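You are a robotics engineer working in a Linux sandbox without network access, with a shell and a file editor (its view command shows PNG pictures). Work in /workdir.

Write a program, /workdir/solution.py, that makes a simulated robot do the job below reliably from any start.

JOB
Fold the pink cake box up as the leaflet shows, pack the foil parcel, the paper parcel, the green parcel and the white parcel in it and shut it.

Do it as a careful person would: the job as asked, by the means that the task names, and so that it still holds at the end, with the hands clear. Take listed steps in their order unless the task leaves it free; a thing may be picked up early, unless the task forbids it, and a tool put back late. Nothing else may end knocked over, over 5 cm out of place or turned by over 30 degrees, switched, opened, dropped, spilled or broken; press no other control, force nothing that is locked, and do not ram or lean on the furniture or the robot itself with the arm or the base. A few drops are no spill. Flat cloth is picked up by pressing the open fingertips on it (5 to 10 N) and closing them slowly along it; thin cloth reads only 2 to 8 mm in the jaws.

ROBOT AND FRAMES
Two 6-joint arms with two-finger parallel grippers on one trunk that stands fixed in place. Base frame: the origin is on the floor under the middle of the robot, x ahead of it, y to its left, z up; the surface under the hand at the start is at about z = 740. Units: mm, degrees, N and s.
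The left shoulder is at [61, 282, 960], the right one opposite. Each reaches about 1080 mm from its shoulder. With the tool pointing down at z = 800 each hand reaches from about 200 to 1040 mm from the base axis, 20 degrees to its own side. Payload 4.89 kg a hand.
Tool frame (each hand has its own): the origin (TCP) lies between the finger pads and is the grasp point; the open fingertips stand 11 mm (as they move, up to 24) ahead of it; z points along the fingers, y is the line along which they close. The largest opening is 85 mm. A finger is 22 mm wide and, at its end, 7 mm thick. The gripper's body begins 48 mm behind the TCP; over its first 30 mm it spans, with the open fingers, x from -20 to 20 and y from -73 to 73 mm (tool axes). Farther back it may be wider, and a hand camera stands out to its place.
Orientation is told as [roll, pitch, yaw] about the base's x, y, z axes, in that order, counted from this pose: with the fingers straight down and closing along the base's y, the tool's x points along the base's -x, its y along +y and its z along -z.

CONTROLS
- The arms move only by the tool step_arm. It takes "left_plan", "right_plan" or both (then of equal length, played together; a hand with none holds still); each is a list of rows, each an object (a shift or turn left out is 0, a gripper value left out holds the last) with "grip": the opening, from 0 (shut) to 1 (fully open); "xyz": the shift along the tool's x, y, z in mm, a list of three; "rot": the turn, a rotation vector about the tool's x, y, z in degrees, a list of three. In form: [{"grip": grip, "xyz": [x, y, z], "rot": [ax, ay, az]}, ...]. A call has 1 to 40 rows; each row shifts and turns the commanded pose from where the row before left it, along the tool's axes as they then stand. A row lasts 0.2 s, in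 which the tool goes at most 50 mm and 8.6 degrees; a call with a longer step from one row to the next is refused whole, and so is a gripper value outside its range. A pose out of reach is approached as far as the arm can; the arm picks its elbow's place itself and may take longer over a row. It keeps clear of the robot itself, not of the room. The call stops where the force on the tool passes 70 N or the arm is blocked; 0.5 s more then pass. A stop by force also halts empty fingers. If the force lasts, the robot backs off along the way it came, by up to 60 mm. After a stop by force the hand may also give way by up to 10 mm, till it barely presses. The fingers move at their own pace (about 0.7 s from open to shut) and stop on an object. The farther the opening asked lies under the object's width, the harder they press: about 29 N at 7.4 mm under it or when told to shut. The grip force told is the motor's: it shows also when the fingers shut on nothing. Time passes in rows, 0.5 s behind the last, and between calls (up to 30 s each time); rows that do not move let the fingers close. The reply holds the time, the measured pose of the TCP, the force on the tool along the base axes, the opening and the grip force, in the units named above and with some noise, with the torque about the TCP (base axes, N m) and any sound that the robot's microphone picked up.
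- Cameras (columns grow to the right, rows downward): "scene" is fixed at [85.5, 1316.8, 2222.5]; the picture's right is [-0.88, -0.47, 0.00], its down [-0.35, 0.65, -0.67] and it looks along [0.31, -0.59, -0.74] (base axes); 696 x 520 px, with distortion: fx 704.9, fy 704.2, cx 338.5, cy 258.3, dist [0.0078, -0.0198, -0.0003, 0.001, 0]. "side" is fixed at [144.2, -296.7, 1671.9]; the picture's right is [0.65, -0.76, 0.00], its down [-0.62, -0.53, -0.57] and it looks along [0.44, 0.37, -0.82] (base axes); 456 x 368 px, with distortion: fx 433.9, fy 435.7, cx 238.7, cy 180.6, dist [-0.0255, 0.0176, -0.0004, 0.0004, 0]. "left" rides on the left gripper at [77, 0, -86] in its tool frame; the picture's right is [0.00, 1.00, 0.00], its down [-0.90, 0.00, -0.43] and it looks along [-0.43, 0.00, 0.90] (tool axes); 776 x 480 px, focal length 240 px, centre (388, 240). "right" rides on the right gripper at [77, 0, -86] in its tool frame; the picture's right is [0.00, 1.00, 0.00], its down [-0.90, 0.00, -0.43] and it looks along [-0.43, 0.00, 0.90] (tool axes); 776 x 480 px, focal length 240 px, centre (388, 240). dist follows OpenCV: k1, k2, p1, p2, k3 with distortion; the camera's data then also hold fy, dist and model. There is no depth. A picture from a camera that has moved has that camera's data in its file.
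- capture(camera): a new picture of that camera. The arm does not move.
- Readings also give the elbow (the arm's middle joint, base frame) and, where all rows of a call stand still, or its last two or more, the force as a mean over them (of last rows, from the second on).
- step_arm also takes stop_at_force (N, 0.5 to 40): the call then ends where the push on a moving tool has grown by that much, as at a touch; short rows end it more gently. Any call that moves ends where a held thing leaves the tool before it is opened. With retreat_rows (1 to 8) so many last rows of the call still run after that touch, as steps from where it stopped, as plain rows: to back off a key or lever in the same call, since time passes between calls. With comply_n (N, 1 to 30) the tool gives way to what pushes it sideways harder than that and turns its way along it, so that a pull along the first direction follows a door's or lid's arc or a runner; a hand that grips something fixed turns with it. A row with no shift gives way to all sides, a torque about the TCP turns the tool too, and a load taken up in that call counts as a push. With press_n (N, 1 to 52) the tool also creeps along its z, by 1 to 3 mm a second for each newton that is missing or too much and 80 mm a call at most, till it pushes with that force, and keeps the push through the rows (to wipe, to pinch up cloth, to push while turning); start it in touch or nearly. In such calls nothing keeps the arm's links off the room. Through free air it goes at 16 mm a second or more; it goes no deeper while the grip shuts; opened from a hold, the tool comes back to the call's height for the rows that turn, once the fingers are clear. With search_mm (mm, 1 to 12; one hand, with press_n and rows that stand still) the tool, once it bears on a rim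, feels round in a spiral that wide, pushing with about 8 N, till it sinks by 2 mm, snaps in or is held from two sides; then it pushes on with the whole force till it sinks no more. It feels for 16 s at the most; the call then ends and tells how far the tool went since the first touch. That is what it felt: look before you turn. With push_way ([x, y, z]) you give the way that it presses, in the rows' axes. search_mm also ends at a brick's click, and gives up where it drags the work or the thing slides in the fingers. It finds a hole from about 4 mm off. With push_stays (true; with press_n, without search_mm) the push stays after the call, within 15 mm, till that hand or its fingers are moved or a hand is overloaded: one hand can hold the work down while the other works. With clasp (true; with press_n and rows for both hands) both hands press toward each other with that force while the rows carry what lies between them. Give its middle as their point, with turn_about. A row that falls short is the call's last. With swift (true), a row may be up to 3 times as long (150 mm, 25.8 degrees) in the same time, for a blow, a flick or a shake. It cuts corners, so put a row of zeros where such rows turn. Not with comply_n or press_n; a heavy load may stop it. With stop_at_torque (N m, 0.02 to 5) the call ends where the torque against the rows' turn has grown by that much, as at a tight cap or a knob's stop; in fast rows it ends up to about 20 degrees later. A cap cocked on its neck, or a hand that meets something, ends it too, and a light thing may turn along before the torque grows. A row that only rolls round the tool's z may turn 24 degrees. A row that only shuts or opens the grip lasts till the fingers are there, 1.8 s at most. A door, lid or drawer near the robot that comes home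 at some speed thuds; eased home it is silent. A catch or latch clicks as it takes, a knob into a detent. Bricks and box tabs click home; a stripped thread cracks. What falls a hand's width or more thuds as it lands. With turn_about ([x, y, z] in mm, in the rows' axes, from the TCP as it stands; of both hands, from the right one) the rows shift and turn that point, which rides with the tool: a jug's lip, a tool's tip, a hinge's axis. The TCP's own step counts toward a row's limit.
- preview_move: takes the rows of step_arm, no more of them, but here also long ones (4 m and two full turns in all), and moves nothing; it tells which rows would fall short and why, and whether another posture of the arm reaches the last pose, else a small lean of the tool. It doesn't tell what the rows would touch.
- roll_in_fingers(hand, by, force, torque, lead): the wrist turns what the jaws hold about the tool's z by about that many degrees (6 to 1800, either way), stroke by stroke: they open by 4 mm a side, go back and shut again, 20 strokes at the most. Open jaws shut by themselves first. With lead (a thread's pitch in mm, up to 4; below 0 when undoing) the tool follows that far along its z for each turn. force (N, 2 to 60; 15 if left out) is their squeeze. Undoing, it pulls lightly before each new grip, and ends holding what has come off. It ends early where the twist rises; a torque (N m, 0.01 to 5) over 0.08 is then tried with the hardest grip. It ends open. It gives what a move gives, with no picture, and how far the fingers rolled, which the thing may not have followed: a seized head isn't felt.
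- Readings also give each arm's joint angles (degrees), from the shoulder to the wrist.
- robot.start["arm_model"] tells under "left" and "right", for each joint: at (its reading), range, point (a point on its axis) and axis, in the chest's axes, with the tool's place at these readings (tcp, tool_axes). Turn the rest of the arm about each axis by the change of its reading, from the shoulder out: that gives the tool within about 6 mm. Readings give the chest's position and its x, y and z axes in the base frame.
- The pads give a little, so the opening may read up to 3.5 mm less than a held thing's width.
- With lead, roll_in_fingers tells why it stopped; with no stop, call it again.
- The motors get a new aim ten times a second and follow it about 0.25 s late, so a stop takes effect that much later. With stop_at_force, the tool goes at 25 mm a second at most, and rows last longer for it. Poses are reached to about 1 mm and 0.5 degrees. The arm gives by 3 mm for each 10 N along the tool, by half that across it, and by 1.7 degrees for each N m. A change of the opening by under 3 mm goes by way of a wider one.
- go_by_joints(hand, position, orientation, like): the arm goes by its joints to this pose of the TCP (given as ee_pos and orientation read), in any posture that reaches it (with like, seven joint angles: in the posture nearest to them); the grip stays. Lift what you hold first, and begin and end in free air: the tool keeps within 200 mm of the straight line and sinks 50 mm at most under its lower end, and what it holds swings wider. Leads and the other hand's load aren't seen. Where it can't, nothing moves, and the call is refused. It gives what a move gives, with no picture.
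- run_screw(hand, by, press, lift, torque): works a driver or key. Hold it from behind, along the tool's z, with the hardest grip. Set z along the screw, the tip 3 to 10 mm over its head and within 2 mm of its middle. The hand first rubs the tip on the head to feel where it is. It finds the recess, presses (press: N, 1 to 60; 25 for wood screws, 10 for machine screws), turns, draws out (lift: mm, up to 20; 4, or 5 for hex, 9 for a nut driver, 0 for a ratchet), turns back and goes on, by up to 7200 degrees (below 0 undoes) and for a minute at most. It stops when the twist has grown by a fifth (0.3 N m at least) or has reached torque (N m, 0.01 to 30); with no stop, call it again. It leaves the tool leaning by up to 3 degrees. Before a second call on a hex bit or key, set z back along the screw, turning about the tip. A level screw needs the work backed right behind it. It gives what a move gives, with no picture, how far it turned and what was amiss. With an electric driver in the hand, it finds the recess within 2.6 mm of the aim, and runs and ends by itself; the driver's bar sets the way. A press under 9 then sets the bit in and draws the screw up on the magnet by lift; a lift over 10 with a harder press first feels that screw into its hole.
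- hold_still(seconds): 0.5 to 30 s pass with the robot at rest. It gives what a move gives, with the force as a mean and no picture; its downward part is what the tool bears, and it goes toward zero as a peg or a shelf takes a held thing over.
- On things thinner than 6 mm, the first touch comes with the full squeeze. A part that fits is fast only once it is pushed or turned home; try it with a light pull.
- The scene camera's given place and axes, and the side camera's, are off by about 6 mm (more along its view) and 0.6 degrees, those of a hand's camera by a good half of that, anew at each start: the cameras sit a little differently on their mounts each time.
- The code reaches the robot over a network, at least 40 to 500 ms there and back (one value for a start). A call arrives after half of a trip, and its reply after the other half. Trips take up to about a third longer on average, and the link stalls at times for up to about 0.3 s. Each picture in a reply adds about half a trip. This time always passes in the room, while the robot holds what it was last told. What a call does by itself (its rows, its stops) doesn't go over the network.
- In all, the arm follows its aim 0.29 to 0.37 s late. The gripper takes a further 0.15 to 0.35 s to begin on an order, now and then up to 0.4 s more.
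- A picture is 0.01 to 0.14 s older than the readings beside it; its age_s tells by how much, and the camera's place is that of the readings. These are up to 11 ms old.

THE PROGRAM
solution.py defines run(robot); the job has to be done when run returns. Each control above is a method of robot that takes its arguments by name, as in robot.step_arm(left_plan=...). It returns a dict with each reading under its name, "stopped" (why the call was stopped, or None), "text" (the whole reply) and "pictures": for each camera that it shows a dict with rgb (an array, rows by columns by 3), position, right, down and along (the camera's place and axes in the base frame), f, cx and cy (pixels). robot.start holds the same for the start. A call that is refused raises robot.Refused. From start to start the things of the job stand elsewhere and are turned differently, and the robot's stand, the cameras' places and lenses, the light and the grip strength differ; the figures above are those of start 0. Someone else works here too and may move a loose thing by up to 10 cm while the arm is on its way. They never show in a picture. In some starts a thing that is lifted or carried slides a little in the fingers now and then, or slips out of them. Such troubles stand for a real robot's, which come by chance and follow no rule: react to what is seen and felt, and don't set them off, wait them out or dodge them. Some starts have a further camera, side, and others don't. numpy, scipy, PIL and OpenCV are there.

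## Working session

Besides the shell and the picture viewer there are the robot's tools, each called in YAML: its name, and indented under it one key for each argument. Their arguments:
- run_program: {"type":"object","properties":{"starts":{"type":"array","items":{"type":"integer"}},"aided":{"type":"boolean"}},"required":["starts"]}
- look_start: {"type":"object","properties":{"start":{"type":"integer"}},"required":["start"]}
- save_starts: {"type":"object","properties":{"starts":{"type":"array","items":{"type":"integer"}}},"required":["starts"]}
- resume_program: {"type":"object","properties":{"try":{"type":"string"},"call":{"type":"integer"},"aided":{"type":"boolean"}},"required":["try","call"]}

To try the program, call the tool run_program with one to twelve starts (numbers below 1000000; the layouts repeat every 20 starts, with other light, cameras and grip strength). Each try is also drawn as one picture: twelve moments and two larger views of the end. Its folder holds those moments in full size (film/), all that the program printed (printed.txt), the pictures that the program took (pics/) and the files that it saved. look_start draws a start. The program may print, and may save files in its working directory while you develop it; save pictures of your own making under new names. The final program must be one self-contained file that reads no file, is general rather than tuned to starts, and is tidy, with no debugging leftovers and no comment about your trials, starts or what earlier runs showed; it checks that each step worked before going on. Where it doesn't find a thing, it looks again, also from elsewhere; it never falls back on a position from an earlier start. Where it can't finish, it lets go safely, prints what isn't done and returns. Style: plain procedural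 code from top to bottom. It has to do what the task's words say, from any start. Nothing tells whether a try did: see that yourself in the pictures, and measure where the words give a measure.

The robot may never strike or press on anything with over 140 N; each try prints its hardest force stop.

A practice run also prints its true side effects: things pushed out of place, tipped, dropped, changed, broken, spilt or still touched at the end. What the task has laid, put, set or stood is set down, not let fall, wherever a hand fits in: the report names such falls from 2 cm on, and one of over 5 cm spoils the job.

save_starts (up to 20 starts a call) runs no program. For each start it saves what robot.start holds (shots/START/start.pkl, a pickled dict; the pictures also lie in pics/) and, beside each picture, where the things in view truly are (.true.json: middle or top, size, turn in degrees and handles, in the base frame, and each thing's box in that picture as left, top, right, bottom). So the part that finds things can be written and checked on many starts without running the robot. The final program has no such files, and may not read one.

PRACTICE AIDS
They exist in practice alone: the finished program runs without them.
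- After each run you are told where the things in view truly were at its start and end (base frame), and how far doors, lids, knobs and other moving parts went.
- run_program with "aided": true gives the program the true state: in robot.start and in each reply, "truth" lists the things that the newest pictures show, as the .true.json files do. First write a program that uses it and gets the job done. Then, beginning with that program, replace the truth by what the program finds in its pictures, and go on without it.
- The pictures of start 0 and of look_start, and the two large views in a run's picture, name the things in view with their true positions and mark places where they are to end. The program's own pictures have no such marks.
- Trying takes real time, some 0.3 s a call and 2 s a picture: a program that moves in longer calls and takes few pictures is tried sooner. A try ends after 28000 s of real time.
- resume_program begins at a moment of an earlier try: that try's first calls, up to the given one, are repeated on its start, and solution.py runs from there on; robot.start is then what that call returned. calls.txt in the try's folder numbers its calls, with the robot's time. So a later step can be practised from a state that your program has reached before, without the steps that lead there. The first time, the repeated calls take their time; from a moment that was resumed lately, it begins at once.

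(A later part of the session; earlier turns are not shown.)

```bash
cd /workdir; ls; ls runs | tail -15; awk '/lock the right wall/,0' runs/043_start38/log.txt | head -80
```

```text
B
L
dev
mk
pics
runs
shots
solution.py
src
start0
041_start18
041_start5
041_start8
042_start3
042_start6
043_start0
043_start10
043_start13
043_start22
043_start29
043_start32
043_start34
043_start37
043_start38
043_start8
#12 call 196 t1395 s680 lock the right wall 1mm0.1 1mm0.1
  act
197 l[-7 25 13] F[0 0 0] 
198 l[-4 25  3] F[-1  1  2] TOUCH 
199 l[-5 26  2] F[-5  0 26] 
200 r[   0 -238   91] F[0 0 0] w76.8 
201 r[  -1 -228   65] F[ 0  0 -1] w76.8 
202 r[  0 -86  46] F[0 0 0] w73.6 BW=78 RBE=89 RFE=89 RIW=78 ROW=86 RWT=14
203 r[ -2 -88  26] F[0 0 1] w44.4 SLIP BW=81 RIW=125 ROW=90 RWT=10
204 r[  1 -90  24] F[0 0 0] w46.3 
205 l[ -4  66 116] F[0 0 0] RWT=8
206 r[  1 -99  19] F[ 1 -1  1] w14.0 RWT=44
207 r[   1 -103   26] F[0 0 0] w11.2 g1 RWT=48 box[514 279 743   1]
208 r[   1 -103   26] F[0 0 0] w7.2 g2 RWT=53 box[514 281 743   1]
209 l[  36 -102   79] F[ 0  0 -1] 
210 l[  36 -101   70] F[0 0 0] TOUCH 
211 l[  36 -102   67] F[-5  1 18] RIW=114 RWT=64 box[517 281 741   0]
212 r[   1 -103   26] F[-1 -2  0] w6.3 g10 RIW=111 RWT=69
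213 r[   0 -103   26] F[0 1 1] w9.7 g0 RIW=104 RWT=74
214 l[  36 -101   66] F[-8  1 32] 
215 r[   1 -103   25] F[2 0 0] w6.3 g12 heard: click, click BW=85 RIW=93 RWT=88
216 r[   1 -103   26] F[0 0 0] w9.4 g0 RIW=90 RWT=91
217 l[  37 -102   65] F[-9  2 45] RIW=84 RWT=96 box[518 281 743   0]
218 r[   1 -103   26] F[-1 -1  1] w6.6 g9 box[518 281 741   0]
219 r[   0 -103   26] F[0 0 0] w10.0 g0 
220 l[  37 -101   64] F[-11   3  54] 
221 r[   0 -103   26] F[ 1 -3  1] w6.3 g10 
222 r[   0 -103   26] F[ 0 -1  0] w9.8 g0 
223 l[  0 146 182] F[0 1 0] 
224 r[  -5 -103   32] F[ 0 -1  0] w70.3 
225 r[  -2 -111  133] F[0 0 1] w70.3 
231 == look [518.4 279.3   0.3] err[ 0.4 -1.6  0.3] RFE=95/90 ROW=89/90 RWT=32/97 RIW=75/83 share0.89 cpu1.7 
  act
232 l[-5 25 11] F[-1  1 -1] 
233 l[-5 25  3] F[0 0 0] TOUCH 
234 l[-5 25  2] F[-6 -2 28] 
235 r[  -2 -239   89] F[1 0 0] w76.4 
236 r[  -1 -230   64] F[0 0 1] w76.4 
237 r[ -1 -89  44] F[0 0 0] w73.3 
238 r[  0 -90  24] F[-1  0 -1] w46.0 
239 l[ -5  64 116] F[-1  1  0] 
240 r[   0 -100   19] F[0 0 0] w15.6 box[519 284 741   0]
241 r[   0 -103   26] F[ 0 -1  0] w11.8 g0 box[518 281 741   0]
242 r[   0 -104   26] F[ 0 -1  0] w8.6 g0 box[518 279 741   0]
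243 l[  34 -101   78] F[ 0  0 -1] 
244 l[  36 -101   66] F[1 0 2] TOUCH 
245 l[  36 -101   64] F[-5  1 19] 
246 r[   0 -104   27] F[ 0 -1  2] w6.3 g10 
247 r[  -1 -104   26] F[-1  0  0] w9.8 g0 
248 l[  37 -100   64] F[-7  2 32] 
249 r[  -1 -104   26] F[1 0 0] w6.9 g11 
250 r[  -1 -104   26] F[0 1 0] w9.6 g0 
251 l[  37 -100   64] F[-10   0  43] RWT=98
252 r[  -1 -104   27] F[-2  2  1] w6.4 g10 
253 r[  -2 -104   26] F[-1 -1 -1] w9.9 g0 
254 l[  37 -100   64] F[-10  -1  51] 
255 r[  -1 -104   26] F[2 1 0] w6.3 g10 
256 r[  -1 -104   27] F[0 0 0] w9.3 g0 
257 l[ -1 147 182] F[0 0 0] RWT=96
258 r[  -6 -104   33] F[ 1  1 -1] w70.2 
259 r[  -3 -110  133] F[-1  0 -1] w70.2 
265 == look [519.  277.1   0.7] err[ 1.  -1.5  0.2] RFE=95/90 ROW=90/90 RWT=32/96 RIW=75/84 share0.88 cpu0.8 
  act
266 l[-5 23 15] F[1 0 0] 
267 l[-5 24  3] F[0 0 0] TOUCH 
268 l[-5 23  2] F[-7 -1 28] 
269 r[  -2 -241   89] F[0 0 0] w76.6 
270 r[  -1 -230   64] F[1 0 0] w76.6 
271 r[ -3 -88  45] F[0 1 0] w73.3 
272 r[ -2 -90  23] F[0 0 0] w46.1 
273 l[ -6  62 116] F[-1  1  0] 
274 r[ -1 -98  18] F[0 1 0] w15.8 box[519 281 741   0]
275 r[  -1 -103   25] F[ 0 -1  0] w11.9 g0 
276 r[  -1 -103   25] F[0 0 0] w8.3 g0 box[519 278 741   0]
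277 l[  37 -100   80] F[0 1 1] 
278 l[  37 -100   66] F[1 0 1] TOUCH 
279 l[  37 -100   64] F[-4  0 19] 
280 r[  -1 -103   25] F[2 1 0] w6.1 g10 
281 r[  -2 -103   25] F[ 0 -1  0] w9.6 g0 
282 l[  38 -100   64] F[-8  0 32] RWT=98
```

```bash
cd /workdir; wc -l src/*; cat src/a_base.py src/b_move.py
```

```text
  123 src/a_base.py
  210 src/b_move.py
  113 src/c_see.py
   67 src/d_room.py
   77 src/e_look.py
  385 src/f_fold.py
  189 src/g_pack.py
  100 src/h_run.py
 1264 total
"""Folds the pink cake box, packs the four parcels and shuts it.

Box frame: the origin lies on the table under the middle of the box's floor, u points
toward the lid, v to the left of that and z up. A side is +1 (left) or -1 (right).
"""
import contextlib
import re
from types import SimpleNamespace

import cv2
import numpy as np
from scipy.ndimage import map_coordinates
from scipy.optimize import least_squares, minimize
from scipy.spatial.transform import Rotation

TABLE = 740.0
UP = np.array([0.0, 0.0, 1.0])
DOWNWARD = np.diag([-1.0, 1.0, -1.0])
HAND = {1: 'left', -1: 'right'}
EAR_IN = 65

S = SimpleNamespace()


class Trouble(Exception):
    """A step went wrong, and may be tried again."""


class GiveUp(Exception):
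    """The job cannot be finished."""


# ---------------------------------------------------------------- geometry

def vec(*parts):
    return np.array(parts, float)


def sin(degrees):
    return np.sin(np.radians(degrees))


def cos(degrees):
    return np.cos(np.radians(degrees))


def unit(v):
    return v / np.linalg.norm(v)


def turn(axis, degrees):
    x, y, z = unit(vec(*axis))
    k = np.array([[0, -z, y], [z, 0, -x], [-y, x, 0]])
    return np.eye(3) + sin(degrees) * k + (1 - cos(degrees)) * k @ k


def wrap(angle, period=360):
    return (angle + period / 2) % period - period / 2


def on_table(place, points):
    """Base-frame points from those in the frame of a thing that lies at (x, y, angle)."""
    return np.asarray(points, float) @ turn(UP, place[2]).T + vec(place[0], place[1], TABLE)


def in_frame(place, points):
    return (np.asarray(points, float) - vec(place[0], place[1], TABLE)) @ turn(UP, place[2])


# ---------------------------------------------------------------- the card

def cut_blank():
    """The panels as they lie flat: name -> (parent, point on the crease, outward way, outline)."""
    def mirrored(half):
        return half + [(u, -v) for u, v in reversed(half)]

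    panels = {
        'floor': (None, None, None, mirrored([(-66, 105.8), (66, 105.8)])),
        'front wall': ('floor', (-66, 0), (-1, 0), mirrored([(-118, 0.1), (-121, 8), (-129, 11), (-129, 103.5), (-66, 103.5)])),
        'back wall': ('floor', (66, 0), (1, 0), mirrored([(66, 103.5), (130, 103.5)])),
        'lid': ('back wall', (130, 0), (1, 0), mirrored([(130, 97.5), (259.6, 97.5)])),
        'flap': ('lid', (259.6, 0), (1, 0), mirrored([(259.6, 94), (301, 94), (310, 91.6), (316.6, 85), (319, 76)])),
    }
    ear = [(67.5, 103.5), (128, 103.5), (128, 140), (112, 165.5), (67.5, 165.5)]
    wing = [(133, 97.5), (134, 107.5), (139, 118), (147, 127.5), (168, 142.5), (188, 155), (237, 155), (257, 97.5)]
    for s, side in HAND.items():
        for name, parent, crease, outline in (
                ('front ear', 'front wall', 103.5, [(-u, v) for u, v in ear]),
                ('back ear', 'back wall', 103.5, ear),
                ('outer wall', 'floor', 105.8, [(-66, 105.8), (66, 105.8), (66, 169.7), (-66, 169.7)]),
                ('wall top', side + ' outer wall', 169.7, [(-64, 169.7), (64, 169.7), (64, 174.6), (-64, 174.6)]),
                ('inner wall', side + ' wall top', 174.6, [(-62, 174.6), (62, 174.6), (60, 237.5), (-60, 237.5)]),
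                ('wing', 'lid', 97.5, wing)):
            panels[f'{side} {name}'] = (parent, (0, s * crease), (0, s), [(u, s * v) for u, v in outline])
    return panels


PANELS = cut_blank()
OUTLINES = {name: np.array([(u, v, 0.9) for u, v in panel[3]]) for name, panel in PANELS.items()}


def folded(folds, points=OUTLINES):
    """Where the panels' points come to lie, in the box frame, with the creases at these angles."""
    frames = {'floor': (np.eye(3), np.zeros(3))}
    for name, (parent, crease, outward, _) in PANELS.items():
        if parent:
            axes, shift = frames[parent]
            bend = turn((outward[1], -outward[0], 0), folds.get(name, 0))
            pivot = vec(*crease, 0.9)
            frames[name] = (axes @ bend, shift + axes @ (pivot - bend @ pivot))
    return {name: p @ frames[name][0].T + frames[name][1] for name, p in points.items()}


def along_outline(corners, step):
    """Points along a closed outline."""
    points = []
    for a, b in zip(corners, np.roll(corners, -1, axis=0)):
        count = max(1, int(np.linalg.norm(b - a) / step))
        points += [a + (b - a) * (k + 0.5) / count for k in range(count)]
    return np.array(points)


RIMS = {name: along_outline(outline, 5) for name, outline in OUTLINES.items()}


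# ---------------------------------------------------------------- moving the hands
# A pose is (TCP, tool axes, opening in mm or None), in the base frame.

def tool(yaw=0, to_u=0, to_v=0):
    """Tool axes with the fingers down, turned by yaw, the hand then leaning toward +u and +v."""
    lean = np.hypot(to_u, to_v)
    return (turn((-to_v, to_u, 0), lean) if lean else np.eye(3)) @ turn(UP, yaw) @ DOWNWARD


def pointing(fingers, camera_side):
    z = unit(fingers)
    x = unit(camera_side - z * (camera_side @ z))
    return np.array([x, np.cross(z, x), z]).T


def tips(opening):
    """How far the fingertips stand ahead of the TCP."""
    return np.interp(opening, [0, 20, 40, 60, 85], [24, 23.3, 21.3, 17.8, 11])


def pose(tip, axes, opening=None, ahead=24, place=None):
    """The pose that brings the fingertips to a point, with point and axes in the box frame."""
    place = S.place if place is None else place
    axes = turn(UP, place[2]) @ axes
    return on_table(place, tip) - axes[:, 2] * ahead, axes, opening


def shifted(old, shift=(0, 0, 0), opening=None):
    return old[0] + turn(UP, S.place[2]) @ vec(*shift), old[1], opening


def backed(old, distance, opening=None):
    return old[0] - old[1][:, 2] * distance, old[1], opening


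def lifted(old, height):
    return vec(*old[0][:2], max(old[0][2], TABLE + height)), old[1], old[2]


def measured(hand):
    axes = Rotation.from_euler('xyz', S.reply[hand + '_orientation'], degrees=True).as_matrix() @ DOWNWARD
    return vec(*S.reply[hand + '_ee_pos']), axes, None


def opening_of(hand):
    return S.reply[hand + '_width']


def tip_of(hand):
    position, axes, _ = measured(hand)
    return in_frame(S.place, position + axes[:, 2] * tips(opening_of(hand)))


def split(start, way, speed, spin):
    steps = []
    for old, new in zip([start] + way, way):
        twist = Rotation.from_matrix(old[1].T @ new[1]).as_rotvec(degrees=True)
        count = int(np.ceil(max(1, np.linalg.norm(new[0] - old[0]) / speed, np.linalg.norm(twist) / spin) - 0.001))
        for part in np.arange(1, count + 1) / count:
            axes = old[1] @ Rotation.from_rotvec(twist * part, degrees=True).as_matrix()
            steps.append((old[0] + (new[0] - old[0]) * part, axes, new[2]))
    return steps


def rows_for(hand, steps):
    rows = []
    for old, new in zip([S.aim[hand]] + steps, steps):
        rows.append({'xyz': (old[1].T @ (new[0] - old[0])).tolist(),
                     'rot': Rotation.from_matrix(old[1].T @ new[1]).as_rotvec(degrees=True).tolist()})
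        if new[2] is not None:
            rows[-1]['grip'] = float(np.clip(new[2] / 85, 0, 1))
    return rows


def note(reply):
    S.reply = reply
    S.clicks += sum(line.count('click') for line in reply['text'].splitlines() if 'heard' in line)


def track_aim(hand, steps, jolt):
    """Rows start from the commanded pose, which cannot be read and which touches shift. A Kalman filter keeps track of it."""
    def spread(mm, degrees):
        return np.diag(np.repeat([mm, degrees], 3) ** 2)

    position, axes, _ = measured(hand)
    before, last = ([S.aim[hand]] + steps)[-2:]
    carry = np.eye(6)
    carry[:3, 3:] = np.radians(np.cross(np.eye(3), last[0] - S.aim[hand][0]).T)
    doubt = carry @ S.doubt[hand] @ carry.T + spread(*jolt)
    load = np.linalg.norm(S.reply[hand + '_wrist_force'])
    noise = spread(0.5 + 0.04 * np.linalg.norm(last[0] - before[0]) + 0.5 * load, 0.25 + 0.05 * load)
    gain = doubt @ np.linalg.inv(doubt + noise)
    fix = gain @ np.r_[position - last[0], Rotation.from_matrix(axes @ last[1].T).as_rotvec(degrees=True)]
    S.doubt[hand] = doubt - gain @ doubt
    S.aim[hand] = last[0] + fix[:3], Rotation.from_rotvec(fix[3:], degrees=True).as_matrix() @ last[1], None


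def send(steps, **options):
    """One call of step_arm. Tells why the call ended early, if it did."""
    try:
        note(S.robot.step_arm(**{hand + '_plan': rows_for(hand, steps[hand]) for hand in steps}, **options))
    except S.robot.Refused as refusal:
        raise Trouble(f'a move was refused ({refusal})')
    text = S.reply['text']
    stop = 'out of reach' if 'out of reach' in text else 'touch' if 'as much as was asked' in text else S.reply['stopped']
    for hand, way in steps.items():
        here = measured(hand)
        if stop == 'touch':
            track_aim(hand, [min(split(S.aim[hand], way, 0.25, 0.25), key=lambda step: np.linalg.norm(step[0] - here[0]))], (1, 0.5))
        elif stop:
            track_aim(hand, [here] * 2, (4, 1))
        elif 'press_n' in options:
            track_aim(hand, [(here[0], way[-1][1])] * 2, (6, 0.3))
        else:
            track_aim(hand, way, (0.1, 0.02))
    return stop


def move(hand, way, speed=45, spin=8, carrying=False, **options):
    """Takes a hand through poses, by so many mm and degrees a row. Tells whether a touch ended it."""
    S.pressing.discard(hand)
    while way:
        steps = split(S.aim[hand], way, speed, spin)
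        sent, way = steps[:40], steps[40:]
        stop = send({hand: sent}, **options)
        if stop == 'touch':
            return True
        if stop and 'held thing left' in S.reply['text'] and not carrying:
            way = steps[int(re.search(r'stopped in row (\d+)', S.reply['text'])[1]) - 1:]
        elif stop:
            raise Trouble(f'the {hand} hand was stopped: {stop}')
    return False


def press(hand, direction, force, way=None, speed=3, **options):
    """Pushes along a direction of the box frame, standing still or through some poses."""
    push_way = S.aim[hand][1].T @ turn(UP, S.place[2]) @ direction
    move(hand, way or [S.aim[hand]] * 4, speed, press_n=force, push_way=push_way.tolist(), **options)
    S.pressing.add(hand)


def grip(hand, opening):
    move(hand, [shifted(S.aim[hand], opening=opening)] * 4)


def wait(seconds):
    note(S.robot.hold_still(seconds=seconds))


def reach(hand, goal, height, speed=45):
    """Up to a height over the table, across, and down to a pose."""
    move(hand, [lifted(S.aim[hand], height), lifted(goal, height), goal], speed)


def hold_down(hand, spot, axes, force, opening=0, slide=0):
    """Pins a thing to the table; the push stays while the other hand works. The hand may come down a little farther along u."""
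    def at(height, along=0):
        return pose((spot[0] + along, spot[1], low + height), axes, opening, tips(opening))

    low = 11 * np.sqrt(1 - axes[2, 2] ** 2)
    reach(hand, at(10, slide), 150)
    if slide:
        move(hand, [at(8)], speed=5)
    if not move(hand, [at(-6)], speed=1, stop_at_force=3) or tip_of(hand)[2] > low + 9:
        raise Trouble('the fingers did not come down where they should')
    press(hand, -UP, force, push_stays=True)


def back_off(hand, distance=80):
    """Lets go of any card and draws the fingers out the way that they point."""
    if 1 < opening_of(hand) < 15:
        move(hand, [shifted(S.aim[hand], opening=28)] * 4, stop_at_force=40)
    move(hand, [backed(S.aim[hand], distance)], speed=25)


def let_go():
    for hand in sorted(HAND.values(), key=lambda hand: hand in S.pressing):
        if S.aim[hand][0][2] < TABLE + 200 or 1 < opening_of(hand) < 15:
            try:
                back_off(hand)
            except Trouble as trouble:
                print(f'While letting go: {trouble}')


def one_by_one(goals):
    """Takes the hands to their poses in turn. Arms that stand in each other's way first step aside."""
    for _ in range(3):
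        with contextlib.suppress(Trouble):
            for hand, goal in goals.items():
                reach(hand, goal, 300)
            return
        for s, hand in HAND.items():
            with contextlib.suppress(Trouble):
                move(hand, [(S.aim[hand][0] + vec(0, s * 100, 0), S.aim[hand][1], None)], speed=20)
    raise Trouble('the arms are blocked')


def travel(goals):
    """Both hands go high over the table to their poses, or else to their resting places; at once if they can."""
    resting = {hand: (vec(440, 240 + s * 420, TABLE + 360), DOWNWARD, 85) for s, hand in HAND.items() if hand not in goals}
    targets = {**resting, **goals}
    ways = {hand: [S.aim[hand]] * 4 * (hand in goals) + [lifted(S.aim[hand], 300), lifted(goal, 300), goal, goal] for hand, goal in targets.items()}
    while ways:
        steps = {hand: split(S.aim[hand], way, 48, 8.4) for hand, way in ways.items()}
        count = min(40, max(map(len, steps.values())))
        if send({hand: (way + way[-1:] * count)[:count] for hand, way in steps.items()}):
            return one_by_one(targets)
        ways = {hand: way[count:] for hand, way in steps.items() if way[count:]}
```

```bash
cd /workdir; cat src/f_fold.py
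```

```text
# ---------------------------------------------------------------- leaflet step 2: front and back wall

def pry(hand, hinge, outward, length, axes, top=46):
    """Lifts a panel by the friction of a shut finger that presses on its edge."""
    def swing(first, last):
        def rim(angle):
            return length * (outward * cos(angle) + UP * sin(angle))
        start = tip_of(hand)
        press(hand, -outward, 14, [pose(start + rim(angle) - rim(first), axes) for angle in np.arange(last, first, -1.4)[::-1]])
        return tip_of(hand) - start

    outward = vec(*outward, 0)
    edge = vec(*hinge, 0) + outward * (length + 11)
    reach(hand, pose(edge + outward * 8 + UP * 35, axes, 0), 85)
    if move(hand, [pose(edge + outward * 8 + UP * 6, axes)], speed=5, stop_at_force=5):
        raise Trouble('the finger came down on something')
    if not move(hand, [pose(edge + outward * 7 - UP * 4, axes)], speed=0.7, stop_at_force=2):
        raise Trouble('the table was not felt')
    if not move(hand, [pose(edge - outward * 10 + UP * (tip_of(hand)[2] - 0.4), axes)], speed=0.6, stop_at_force=4):
        return
    press(hand, -outward, 14)
    # The slant of the first stroke tells how far up the panel stood already.
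    chord = swing(0, 22)
    angle = max(22, np.degrees(np.arctan2(-chord @ outward, chord[2])) + 7)
    if angle < top - 5:
        chord += swing(angle, top)
    if -chord @ outward > 0.75 * length:
        raise Trouble('the finger lost the edge')


def overhang(least=0):
    """How far the spot from which the front wall is pried lies beyond the table's safe part, or short of a least x."""
    x, y, _ = on_table(S.place, (-148, -55, 0))
    return max(np.polyval(S.front, y) + 12, least) - x


def pin_tray():
    """A shut finger holds the parcels' tray down, beside the parcels and away from the blank."""
    parcels = find_parcels(view_from('right', *S.cover[:2], 400, 0), S.cover, 220)
    if not parcels:
        raise Trouble('the tray was not found')
    middle = in_frame(S.place, np.mean([(*parcel.place[:2], 0) for parcel in parcels], axis=0))
    yaw = parcels[0].place[2] - S.place[2]
    spot = max((middle[:2] + way * vec(cos(yaw), sin(yaw)) for way in (-63, 63)), key=lambda spot: np.linalg.norm(spot - (150, 0)))
    hold_down('right', spot, tool(wrap(yaw + 90 - 30, 180) + 30), 20)


def slide_blank():
    """Fingertips drag the flat blank out from under the tray, or away from the table's edge."""
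    points = footprint()
    shifts = [vec(max(0, overhang(280) + 15) + dx, dy, 0) for dx in range(0, 41, 10) for dy in range(-60, 141, 10)]
    shift = min(shifts, key=lambda d: crowding(S.place + d, points) + np.linalg.norm(d))
    if S.cover is not None:
        pin_tray()
    hold_down('left', (110, 0), tool(90 - S.place[2], 0, 15), 20, opening=85)
    press('left', -UP, 20, [(S.aim['left'][0] + shift, S.aim['left'][1], None)])


def lift_front_wall():
    def at_edge(angle):
        return pose((-77 - 57 * cos(angle), -55, 1 + 57 * sin(angle)), tool())

    # The right hand comes and goes low, under the left arm.
    position, axes, _ = pose((-140, -55, 70), tool())
    aside = position + vec(30, -240, 0), axes, 0
    hold_down('left', (45, -55), tool(90, 28, 22) if S.place[2] < 40 else tool(-90, 32, 0), 30)
    move('right', [aside])
    try:
        pry('right', (-66, -55), (-1, 0), 63, tool())
        move('right', [at_edge(angle) for angle in range(55, 111, 5)], speed=5, stop_at_force=40)
        wait(5)
        move('right', [at_edge(angle) for angle in range(100, 69, -10)] + [pose((-110, -55, 75), tool())], speed=5, stop_at_force=40)
    finally:
        move('right', [lifted(S.aim['right'], 90), pose((-130, -55, 78), tool()), aside])
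    S.folds['front wall'] = 65


def carry_by_front_wall(goal, crease):
    """Pinches the raised front wall and slides the box to a place; there it may bend the wall over to set its crease."""
    def bent(angle):
        return pose(vec(-66, -40, 1) + 29 * vec(-cos(angle), 0, sin(angle)), turn((0, 1, 0), angle - 90) @ axes)

    axes = tool(90 if S.place[2] < 40 else -90)
    lean = 45 * cos(S.folds['front wall'])
    reach('right', pose((-66 - lean, -40, 30), axes, 85), 110)
    grip('right', 0)
    if not 1 < opening_of('right') < 4:
        raise Trouble('the front wall is not between the fingers')
    S.place[:2] = on_table(S.place, (-lean, 0, 0))[:2]
    S.folds['front wall'] = 88
    move('right', [pose((-66, -40, 30), axes, place=place) for place in free_route(S.place, goal)], speed=20, spin=6)
    S.place = goal.copy()
    if crease:
        move('right', [bent(angle) for angle in (100, 110, 120, 130, 140, 149)], spin=5)
        wait(20)
        move('right', [bent(angle) for angle in (135, 120, 105, 90)], spin=5)
        S.folds.update({'left front ear': -8, 'right front ear': -8})
    else:
        move('right', [bent(85)])
    grip('right', 42)


def lift_wing():
    """Opens a gap under the right wing, by which the jaws can take it."""
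    hold_down('left', (212, -15), tool(0, -10, 15), 30)
    pry('right', (212, -97.5), (0, -1), 57.5, tool(-90))
    move('right', [pose((212, -195, 40), tool(-90))], speed=10)
    S.folds['right wing'] = 25


def lift_lid():
    """Pinches the raised wing, and by it lifts the lid far enough for a finger to get under."""
    def by_wing(angle, opening=None):
        swing = turn((0, -1, 0), angle)
        return pose(vec(66, 0, 1) + swing @ (vec(146, -97.5, 0) + 26 * wing), swing @ axes, opening)

    wing = vec(0, -cos(60), sin(60))
    axes = pointing(-wing - vec(0.18, 0, 0), vec(-1, 0, 0))
    astride = shifted(by_wing(0), (0, -8, 2), 85)
    reach('right', backed(astride, 45, 85), 150)
    if move('right', [astride], speed=5, stop_at_force=5):
        raise Trouble('the fingers came down on something')
    move('right', [shifted(astride, opening=60)] + [by_wing(0, opening) for opening in (40, 20, 0, 0, 0)])
    if not 1 < opening_of('right') < 4:
        raise Trouble('the wing is not between the fingers')
    move('right', [by_wing(angle) for angle in range(5, 51, 5)], speed=8)
    wait(5)
    move('right', [by_wing(angle) for angle in range(45, 24, -5)] + [by_wing(25, 45)] * 4, speed=8)
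    move('right', [backed(S.aim['right'], 60)])
    S.folds.update({'back wall': 20, 'lid': 0, 'right wing': 30})


def fold_back_wall():
    """A finger under the lid swings it up, and then bends the back wall over to set its crease."""
    def behind(angle, radius=52, v=-50, to_u=25, to_v=-15):
        clear = 10 * min(1, angle / 20) * vec(sin(angle), 0, -cos(angle)) + UP * max(0, 9.5 - angle)
        return pose(vec(66 + radius * cos(angle), v, radius * sin(angle)) + clear, tool(-90, to_u, to_v), 0)

    hold_down('left', (-35, 0), tool(0, -15, 20), 25, slide=22)
    if lid_slope() < 12:
        lift_lid()
    if S.folds['back wall'] < 45:
        move('right', [lifted(S.aim['right'], 200), pose((212, -205, 150), tool(-90, 0, -38), 0), behind(10, 146, -190, 0, -38)])
        if move('right', [behind(5, 146, -140, 0, -45), behind(5, 146, -84, 0, -52)], speed=5, stop_at_force=8):
            raise Trouble('the finger did not get under the lid')
        move('right', [behind(*step) for step in (
            (18, 148, -84, 3, -53), (30, 150, -84, 10, -53), (45, 150, -84, 20, -52), (60, 150, -84, 30, -48),
            (75, 150, -84, 35, -45), (90, 145, -84, 35, -42), (92, 60, -60, 30, -20), (100,))], speed=8)
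    else:
        reach('right', pose((135, -215, 60), tool(-90, 25, -40), 0), 150)
        move('right', [pose((125, -60, 30), tool(-90, 35, -20)), behind(80), behind(100)], speed=8)
    move('right', [behind(angle) for angle in (109, 118, 127, 136, 145, 152, 160, 166)], speed=8)
    wait(20)
    move('right', [behind(angle) for angle in range(153, 80, -9)] + [pose((125, -60, 40), tool(-90, 35, -20))], speed=12)
    move('right', [pose((135, -215, 60), tool(-90, 25, -40))])
    S.folds.update({'back wall': 85, 'lid': -31, 'left back ear': -32, 'right back ear': -32})


# ---------------------------------------------------------------- leaflet step 3: ears

def fold_ear(s, end):
    """A shut finger sweeps the ear of the back (end 1) or front wall (end -1) inward."""
    hand = HAND[s]
    rising, inward, outward = vec(end * cos(82), 0, sin(82)), vec(-end * sin(82), 0, cos(82)), vec(0, s, 0)

    def against(angle, rise=0):
        face = outward * sin(angle) - inward * cos(angle)
        tip = vec(end * 66, s * 103.5, 1 + rise) + rising * 18 + (outward * cos(angle) + inward * sin(angle)) * 46
        axes = tool(-90 * s, end * np.interp(angle, [-40, 0, 40, 90, 150], [12, 8, 0, -18, -28]),
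                    s * np.interp(angle, [0, 60, 120, 170], [38, 33, 15, 5]))
        return pose(tip + face * (1 + np.hypot(7 * face[0], 11 * face[1])), axes, 0)

    first = -40 if end > 0 else -20
    beside = shifted(against(first), (end * 18, s * 4, 2), 0)
    reach(hand, shifted(beside, (0, s * 80, 30), 0), 110)
    move(hand, [beside])
    move(hand, [against(angle) for angle in range(first, 71, 10)], speed=12)
    for rise in (0, 4, 8):
        if not move(hand, [against(angle, rise) for angle in range(80, 141, 10)], speed=5, stop_at_force=5):
            break
        move(hand, [against(55)])
    else:
        raise Trouble('the ear is caught')
    wait(15)
    move(hand, [against(angle) for angle in range(130, 39, -10)], speed=12)
    move(hand, [shifted(S.aim[hand], (0, s * 50, 70))])


def fold_ears(s):
    hold_down(HAND[-s], (0, -s * 205), tool(90 * s, 0, -s * 20), 35, opening=85)
    for end, name in ((-1, f'{HAND[s]} front ear'), (1, f'{HAND[s]} back ear')):
        if S.folds[name] < EAR_IN:
            fold_ear(s, end)
            S.folds[name] = 84


# ---------------------------------------------------------------- leaflet steps 4 and 5: side walls

def hold_floor(s):
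    """The far hand pins the floor for work on this side."""
    hold_down(HAND[-s], (-4, -s * (15 if -s in S.locked else 24)), tool(0, 0, -s * 18), 28)


def raise_outer_wall(s):
    """Pries up the side's far end; a leaning finger then runs in under it like a ramp."""
    def under(v, z, lean):
        return pose((-8, s * v, z), tool(-90 * s, 0, s * lean))

    hand = HAND[s]
    hold_floor(s)
    if S.folds[f'{hand} outer wall'] < 15:
        pry(hand, (-8, s * 172), (0, s), 65.5, tool(-90 * s), top=53)
        wait(2)
        move(hand, [under(270, 45, 0)], speed=10)
    else:
        reach(hand, pose((-8, s * 270, 45), tool(-90 * s), 0), 150)
    move(hand, [under(262, 40, 38), under(255, 9.5, 38)], speed=10)
    if move(hand, [under(215, 10, 38)], speed=5, stop_at_force=8):
        raise Trouble('the finger did not get under the side wall')
    move(hand, [under(*step) for step in (
        (200, 11, 47), (185, 12, 47), (170, 15, 47), (152, 25, 47), (135, 40, 40), (122, 48, 30), (117, 50, 25))], speed=6)
    wait(10)
    move(hand, [under(150, 35, 35), under(215, 40, 40), under(260, 90, 40)], speed=15)
    S.folds.update({f'{hand} outer wall': 55, f'{hand} inner wall': 22})


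def roll_inner_wall(s):
    """Open jaws straddle the wall's ridge and close as they turn upright; the other hand presses the tabs home."""
    def astride(angle, out=0, up=0, slack=0):
        lean = (180 - angle) / 2
        opening = 100 * sin(lean) + 7 * cos(lean) - slack
        ridge = vec(0, s * (103.3 + out + slack / 2 * cos(lean)), 64 + up)
        tip = ridge + (50 * cos(lean) - 3.5 * sin(lean)) * vec(0, -s * sin(lean), -cos(lean))
        return pose(tip, tool(0, 0, s * lean), opening, tips(opening))

    def rolled(angle):
        return astride(angle, np.interp(angle, [100, 130, 170], [6, 4, 0]), np.interp(angle, [140, 180], [0, 6]), np.interp(angle, [100, 160], [5, 0]))

    hand, other, clicks = HAND[s], HAND[-s], S.clicks
    hold_floor(s)
    reach(hand, astride(90, 160, 50), 160)
    move(hand, [astride(90, 150, 25)])
    move(hand, [astride(90, *step) for step in ((95, 28), (55, 42), (28, 38), (10, 24), (3, 12), (7, 4, 3))], speed=8)
    move(hand, [rolled(angle) for angle in (100, 110, 120, 130)], speed=3, spin=2.5)
    move(other, [backed(S.aim[other], 130)], speed=25)
    move(hand, [rolled(angle) for angle in (140, 150, 160, 170)], speed=3, spin=2.5)
    move(hand, [pose((0, s * 103.3, 26), tool(0, -38, 0), 12)], speed=5, spin=4)
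    grip(hand, 8.5)
    axes = tool(45 * s, 8, -s * 25)
    move(other, [pose((36, s * 70, 125), axes, 0), pose((36, s * 101, 80), axes)], speed=20)
    move(other, [pose((36, s * 101, 55), axes)], speed=1, stop_at_force=3)
    # The tabs drop into their slots somewhere between a loose and a firm hold on the wall.
    for force in (20, 32, 44, 52):
        if S.clicks < clicks + 2:
            press(other, -UP, force, [S.aim[other]] * 6, push_stays=True)
        for opening in (4, 9):
            if S.clicks < clicks + 2:
                grip(hand, opening)
    if S.clicks > clicks:
        S.locked.add(s)
        S.folds.update({f'{hand} {name}': 90 for name in ('outer wall', 'wall top', 'inner wall', 'front ear', 'back ear')})
    else:
        S.folds.update({f'{hand} wall top': 32, f'{hand} inner wall': 75})
    move(other, [pose((36, s * 70, 125), axes), pose((0, -s * 150, 200), axes)])
    grip(hand, 70)
    move(hand, [pose((0, s * 110, 125), tool(0, -20, 0))], speed=15)


def pinch_side_wall(s, lean=-20, spot=(-15, 42)):
    reach(HAND[s], pose((spot[0], s * 103.3, spot[1]), tool(0, lean, 0), 42), 130)
    grip(HAND[s], 0)
    if not 4 < opening_of(HAND[s]) < 10:
        raise Trouble('the side wall is not between the fingers')


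def carry_by_side_wall(s, goal):
    pinch_side_wall(s)
    move(HAND[s], [pose((-15, s * 103.3, 42), tool(0, -20, 0), place=place) for place in free_route(S.place, goal)], speed=15, spin=4)
    S.place = goal.copy()


# ---------------------------------------------------------------- leaflet step 6: wings and tuck flap

def slope(angle):
    """The direction in the u-z plane that rises at this angle from +u."""
    return vec(cos(angle), 0, sin(angle))


def lid_slope():
    return S.folds['back wall'] + S.folds['lid']


def on_lid(angle, distance):
    """A point on the middle line of the lid, when that stands at this slope."""
    return vec(69.5, 0, 65) + slope(angle) * distance


def bend_by_fork(hand, forked, first, top):
    """Nearly shut jaws take a panel and turn it about its crease, far enough for it to stay folded."""
    reach(hand, backed(forked(first), 70, 68), 290)
    move(hand, [shifted(forked(first), opening=68)])
    grip(hand, 4)
    move(hand, [forked(angle) for angle in np.linspace(first, top, 20)], speed=10, spin=4)
    wait(15)
    move(hand, [forked(angle) for angle in np.linspace(top, 0.59 * top, 10)], speed=10, spin=5)
    grip(hand, 26)
    move(hand, [backed(S.aim[hand], 70)])


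def fold_wing(s):
    def forked(angle):
        wing = vec(0, s * cos(angle), 0) + slope(lid + 90) * sin(angle)
        return pose(on_lid(lid, 88) + vec(0, s * 97.5, 0) + wing * 32, pointing(-slope(lid) - wing, wing - slope(lid)))

    lid = max(58, lid_slope())
    pinch_side_wall(-s, -20 if s < 0 else -35)
    bend_by_fork(HAND[s], forked, S.folds[f'{HAND[s]} wing'], 154)
    S.folds[f'{HAND[s]} wing'] = 88


def fold_flap():
    def forked(angle):
        lid = np.interp(angle, [0, 115], [58, 30])
        return pose(on_lid(lid, 129.6) + slope(lid + angle) * 32, pointing(-slope(lid + angle), vec(0, 1, 0)))

    pinch_side_wall(-1, -35)
    bend_by_fork('left', forked, S.folds['flap'], 115)
    S.folds.update({'flap': 64, 'lid': -35})


# ---------------------------------------------------------------- leaflet step 7: the lid

def jaws_at(rear_tip, back, opening):
    """Jaws that open along u: the rear finger's inner edge at a point, the hand's back at a slope."""
    return pose(rear_tip + slope(back + 90) * opening / 2, pointing(-slope(back), vec(0, 1, 0)), opening, tips(opening))


def behind_lid(angle, distance):
    return on_lid(angle, distance) + slope(angle - 90) * 0.8 + vec(1, 0, 0)


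def over_crease(lid, flap, down_flap=38):
    """Jaws astride the flap's crease, the rear finger on the lid and the front one on the flap."""
    rear = behind_lid(lid, 85)
    span = behind_lid(lid, 129.6) + slope(lid + flap) * down_flap + slope(lid + flap - 90) * 0.8 - rear
    return jaws_at(rear, np.degrees(np.arctan2(span[2], span[0])) % 360 - 90, np.linalg.norm(span))


def swing_lid_over():
    """While one hand holds the box, a finger pushes the lid over till the wings have gone in."""
    def pushing(lid):
        back = np.interp(lid, [50, 90, 125, 148], [78, 70, 58, 60])
        rear = behind_lid(lid, np.interp(lid, [70, 125], [112, 85])) if lid > back else behind_lid(lid, 131) - slope(back) * 18
        return jaws_at(rear + slope(back - 90) * 8, back, 0)

    pinch_side_wall(-1, -50, (-28, 52))
    first = min(lid_slope(), 110)
    reach('left', shifted(pushing(first), (25, 0, 0), 0), 290)
    move('left', [pushing(lid) for lid in np.linspace(first, 120, 14)], speed=10)
    move('left', [pushing(lid) for lid in (124, 128, 132)], speed=5)
    move('left', [jaws_at(behind_lid(132, 85), 41, opening) for opening in range(5, 81, 5)], speed=8, spin=4)
    move('left', [over_crease(132, 62), over_crease(134, 72)], speed=4, spin=3)
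    back_off('right', 45)
    move('right', [pose((-60, -230, 110), tool(0, -20, -20))])


def shut_lid():
    """Jaws astride the crease curl the flap in behind the front wall; the rear finger then presses the lid down."""
    if lid_slope() < 125:
        swing_lid_over()
    elif lid_slope() < 160:
        reach('left', backed(over_crease(lid_slope(), 55), 30, 80), 250)
    else:
        reach('left', jaws_at(vec(-2, 0, 110), 85, 78), 250)
    if lid_slope() < 160:
        for lid, flap, down_flap in ((142, 80, 38), (148, 90, 38), (152, 104, 34), (158, 108, 30), (164, 102, 30)):
            move('left', [over_crease(lid, flap, down_flap)] * 3, speed=3, spin=2)
        for height, back, opening in ((84, 108, 54), (78, 98, 60), (73, 90, 68), (70, 85, 78)):
            move('left', [jaws_at(vec(-11, 0, height), back, opening)] * 3, speed=2, spin=2)
    move('left', [shifted(S.aim['left'], (0, 0, 55 - tip_of('left')[2]))], speed=1, stop_at_force=15)
    wait(20)
    move('left', [shifted(S.aim['left'], (0, 0, 25))], speed=3)
    S.folds.update({'back wall': 90, 'lid': 90, 'flap': 90})
```

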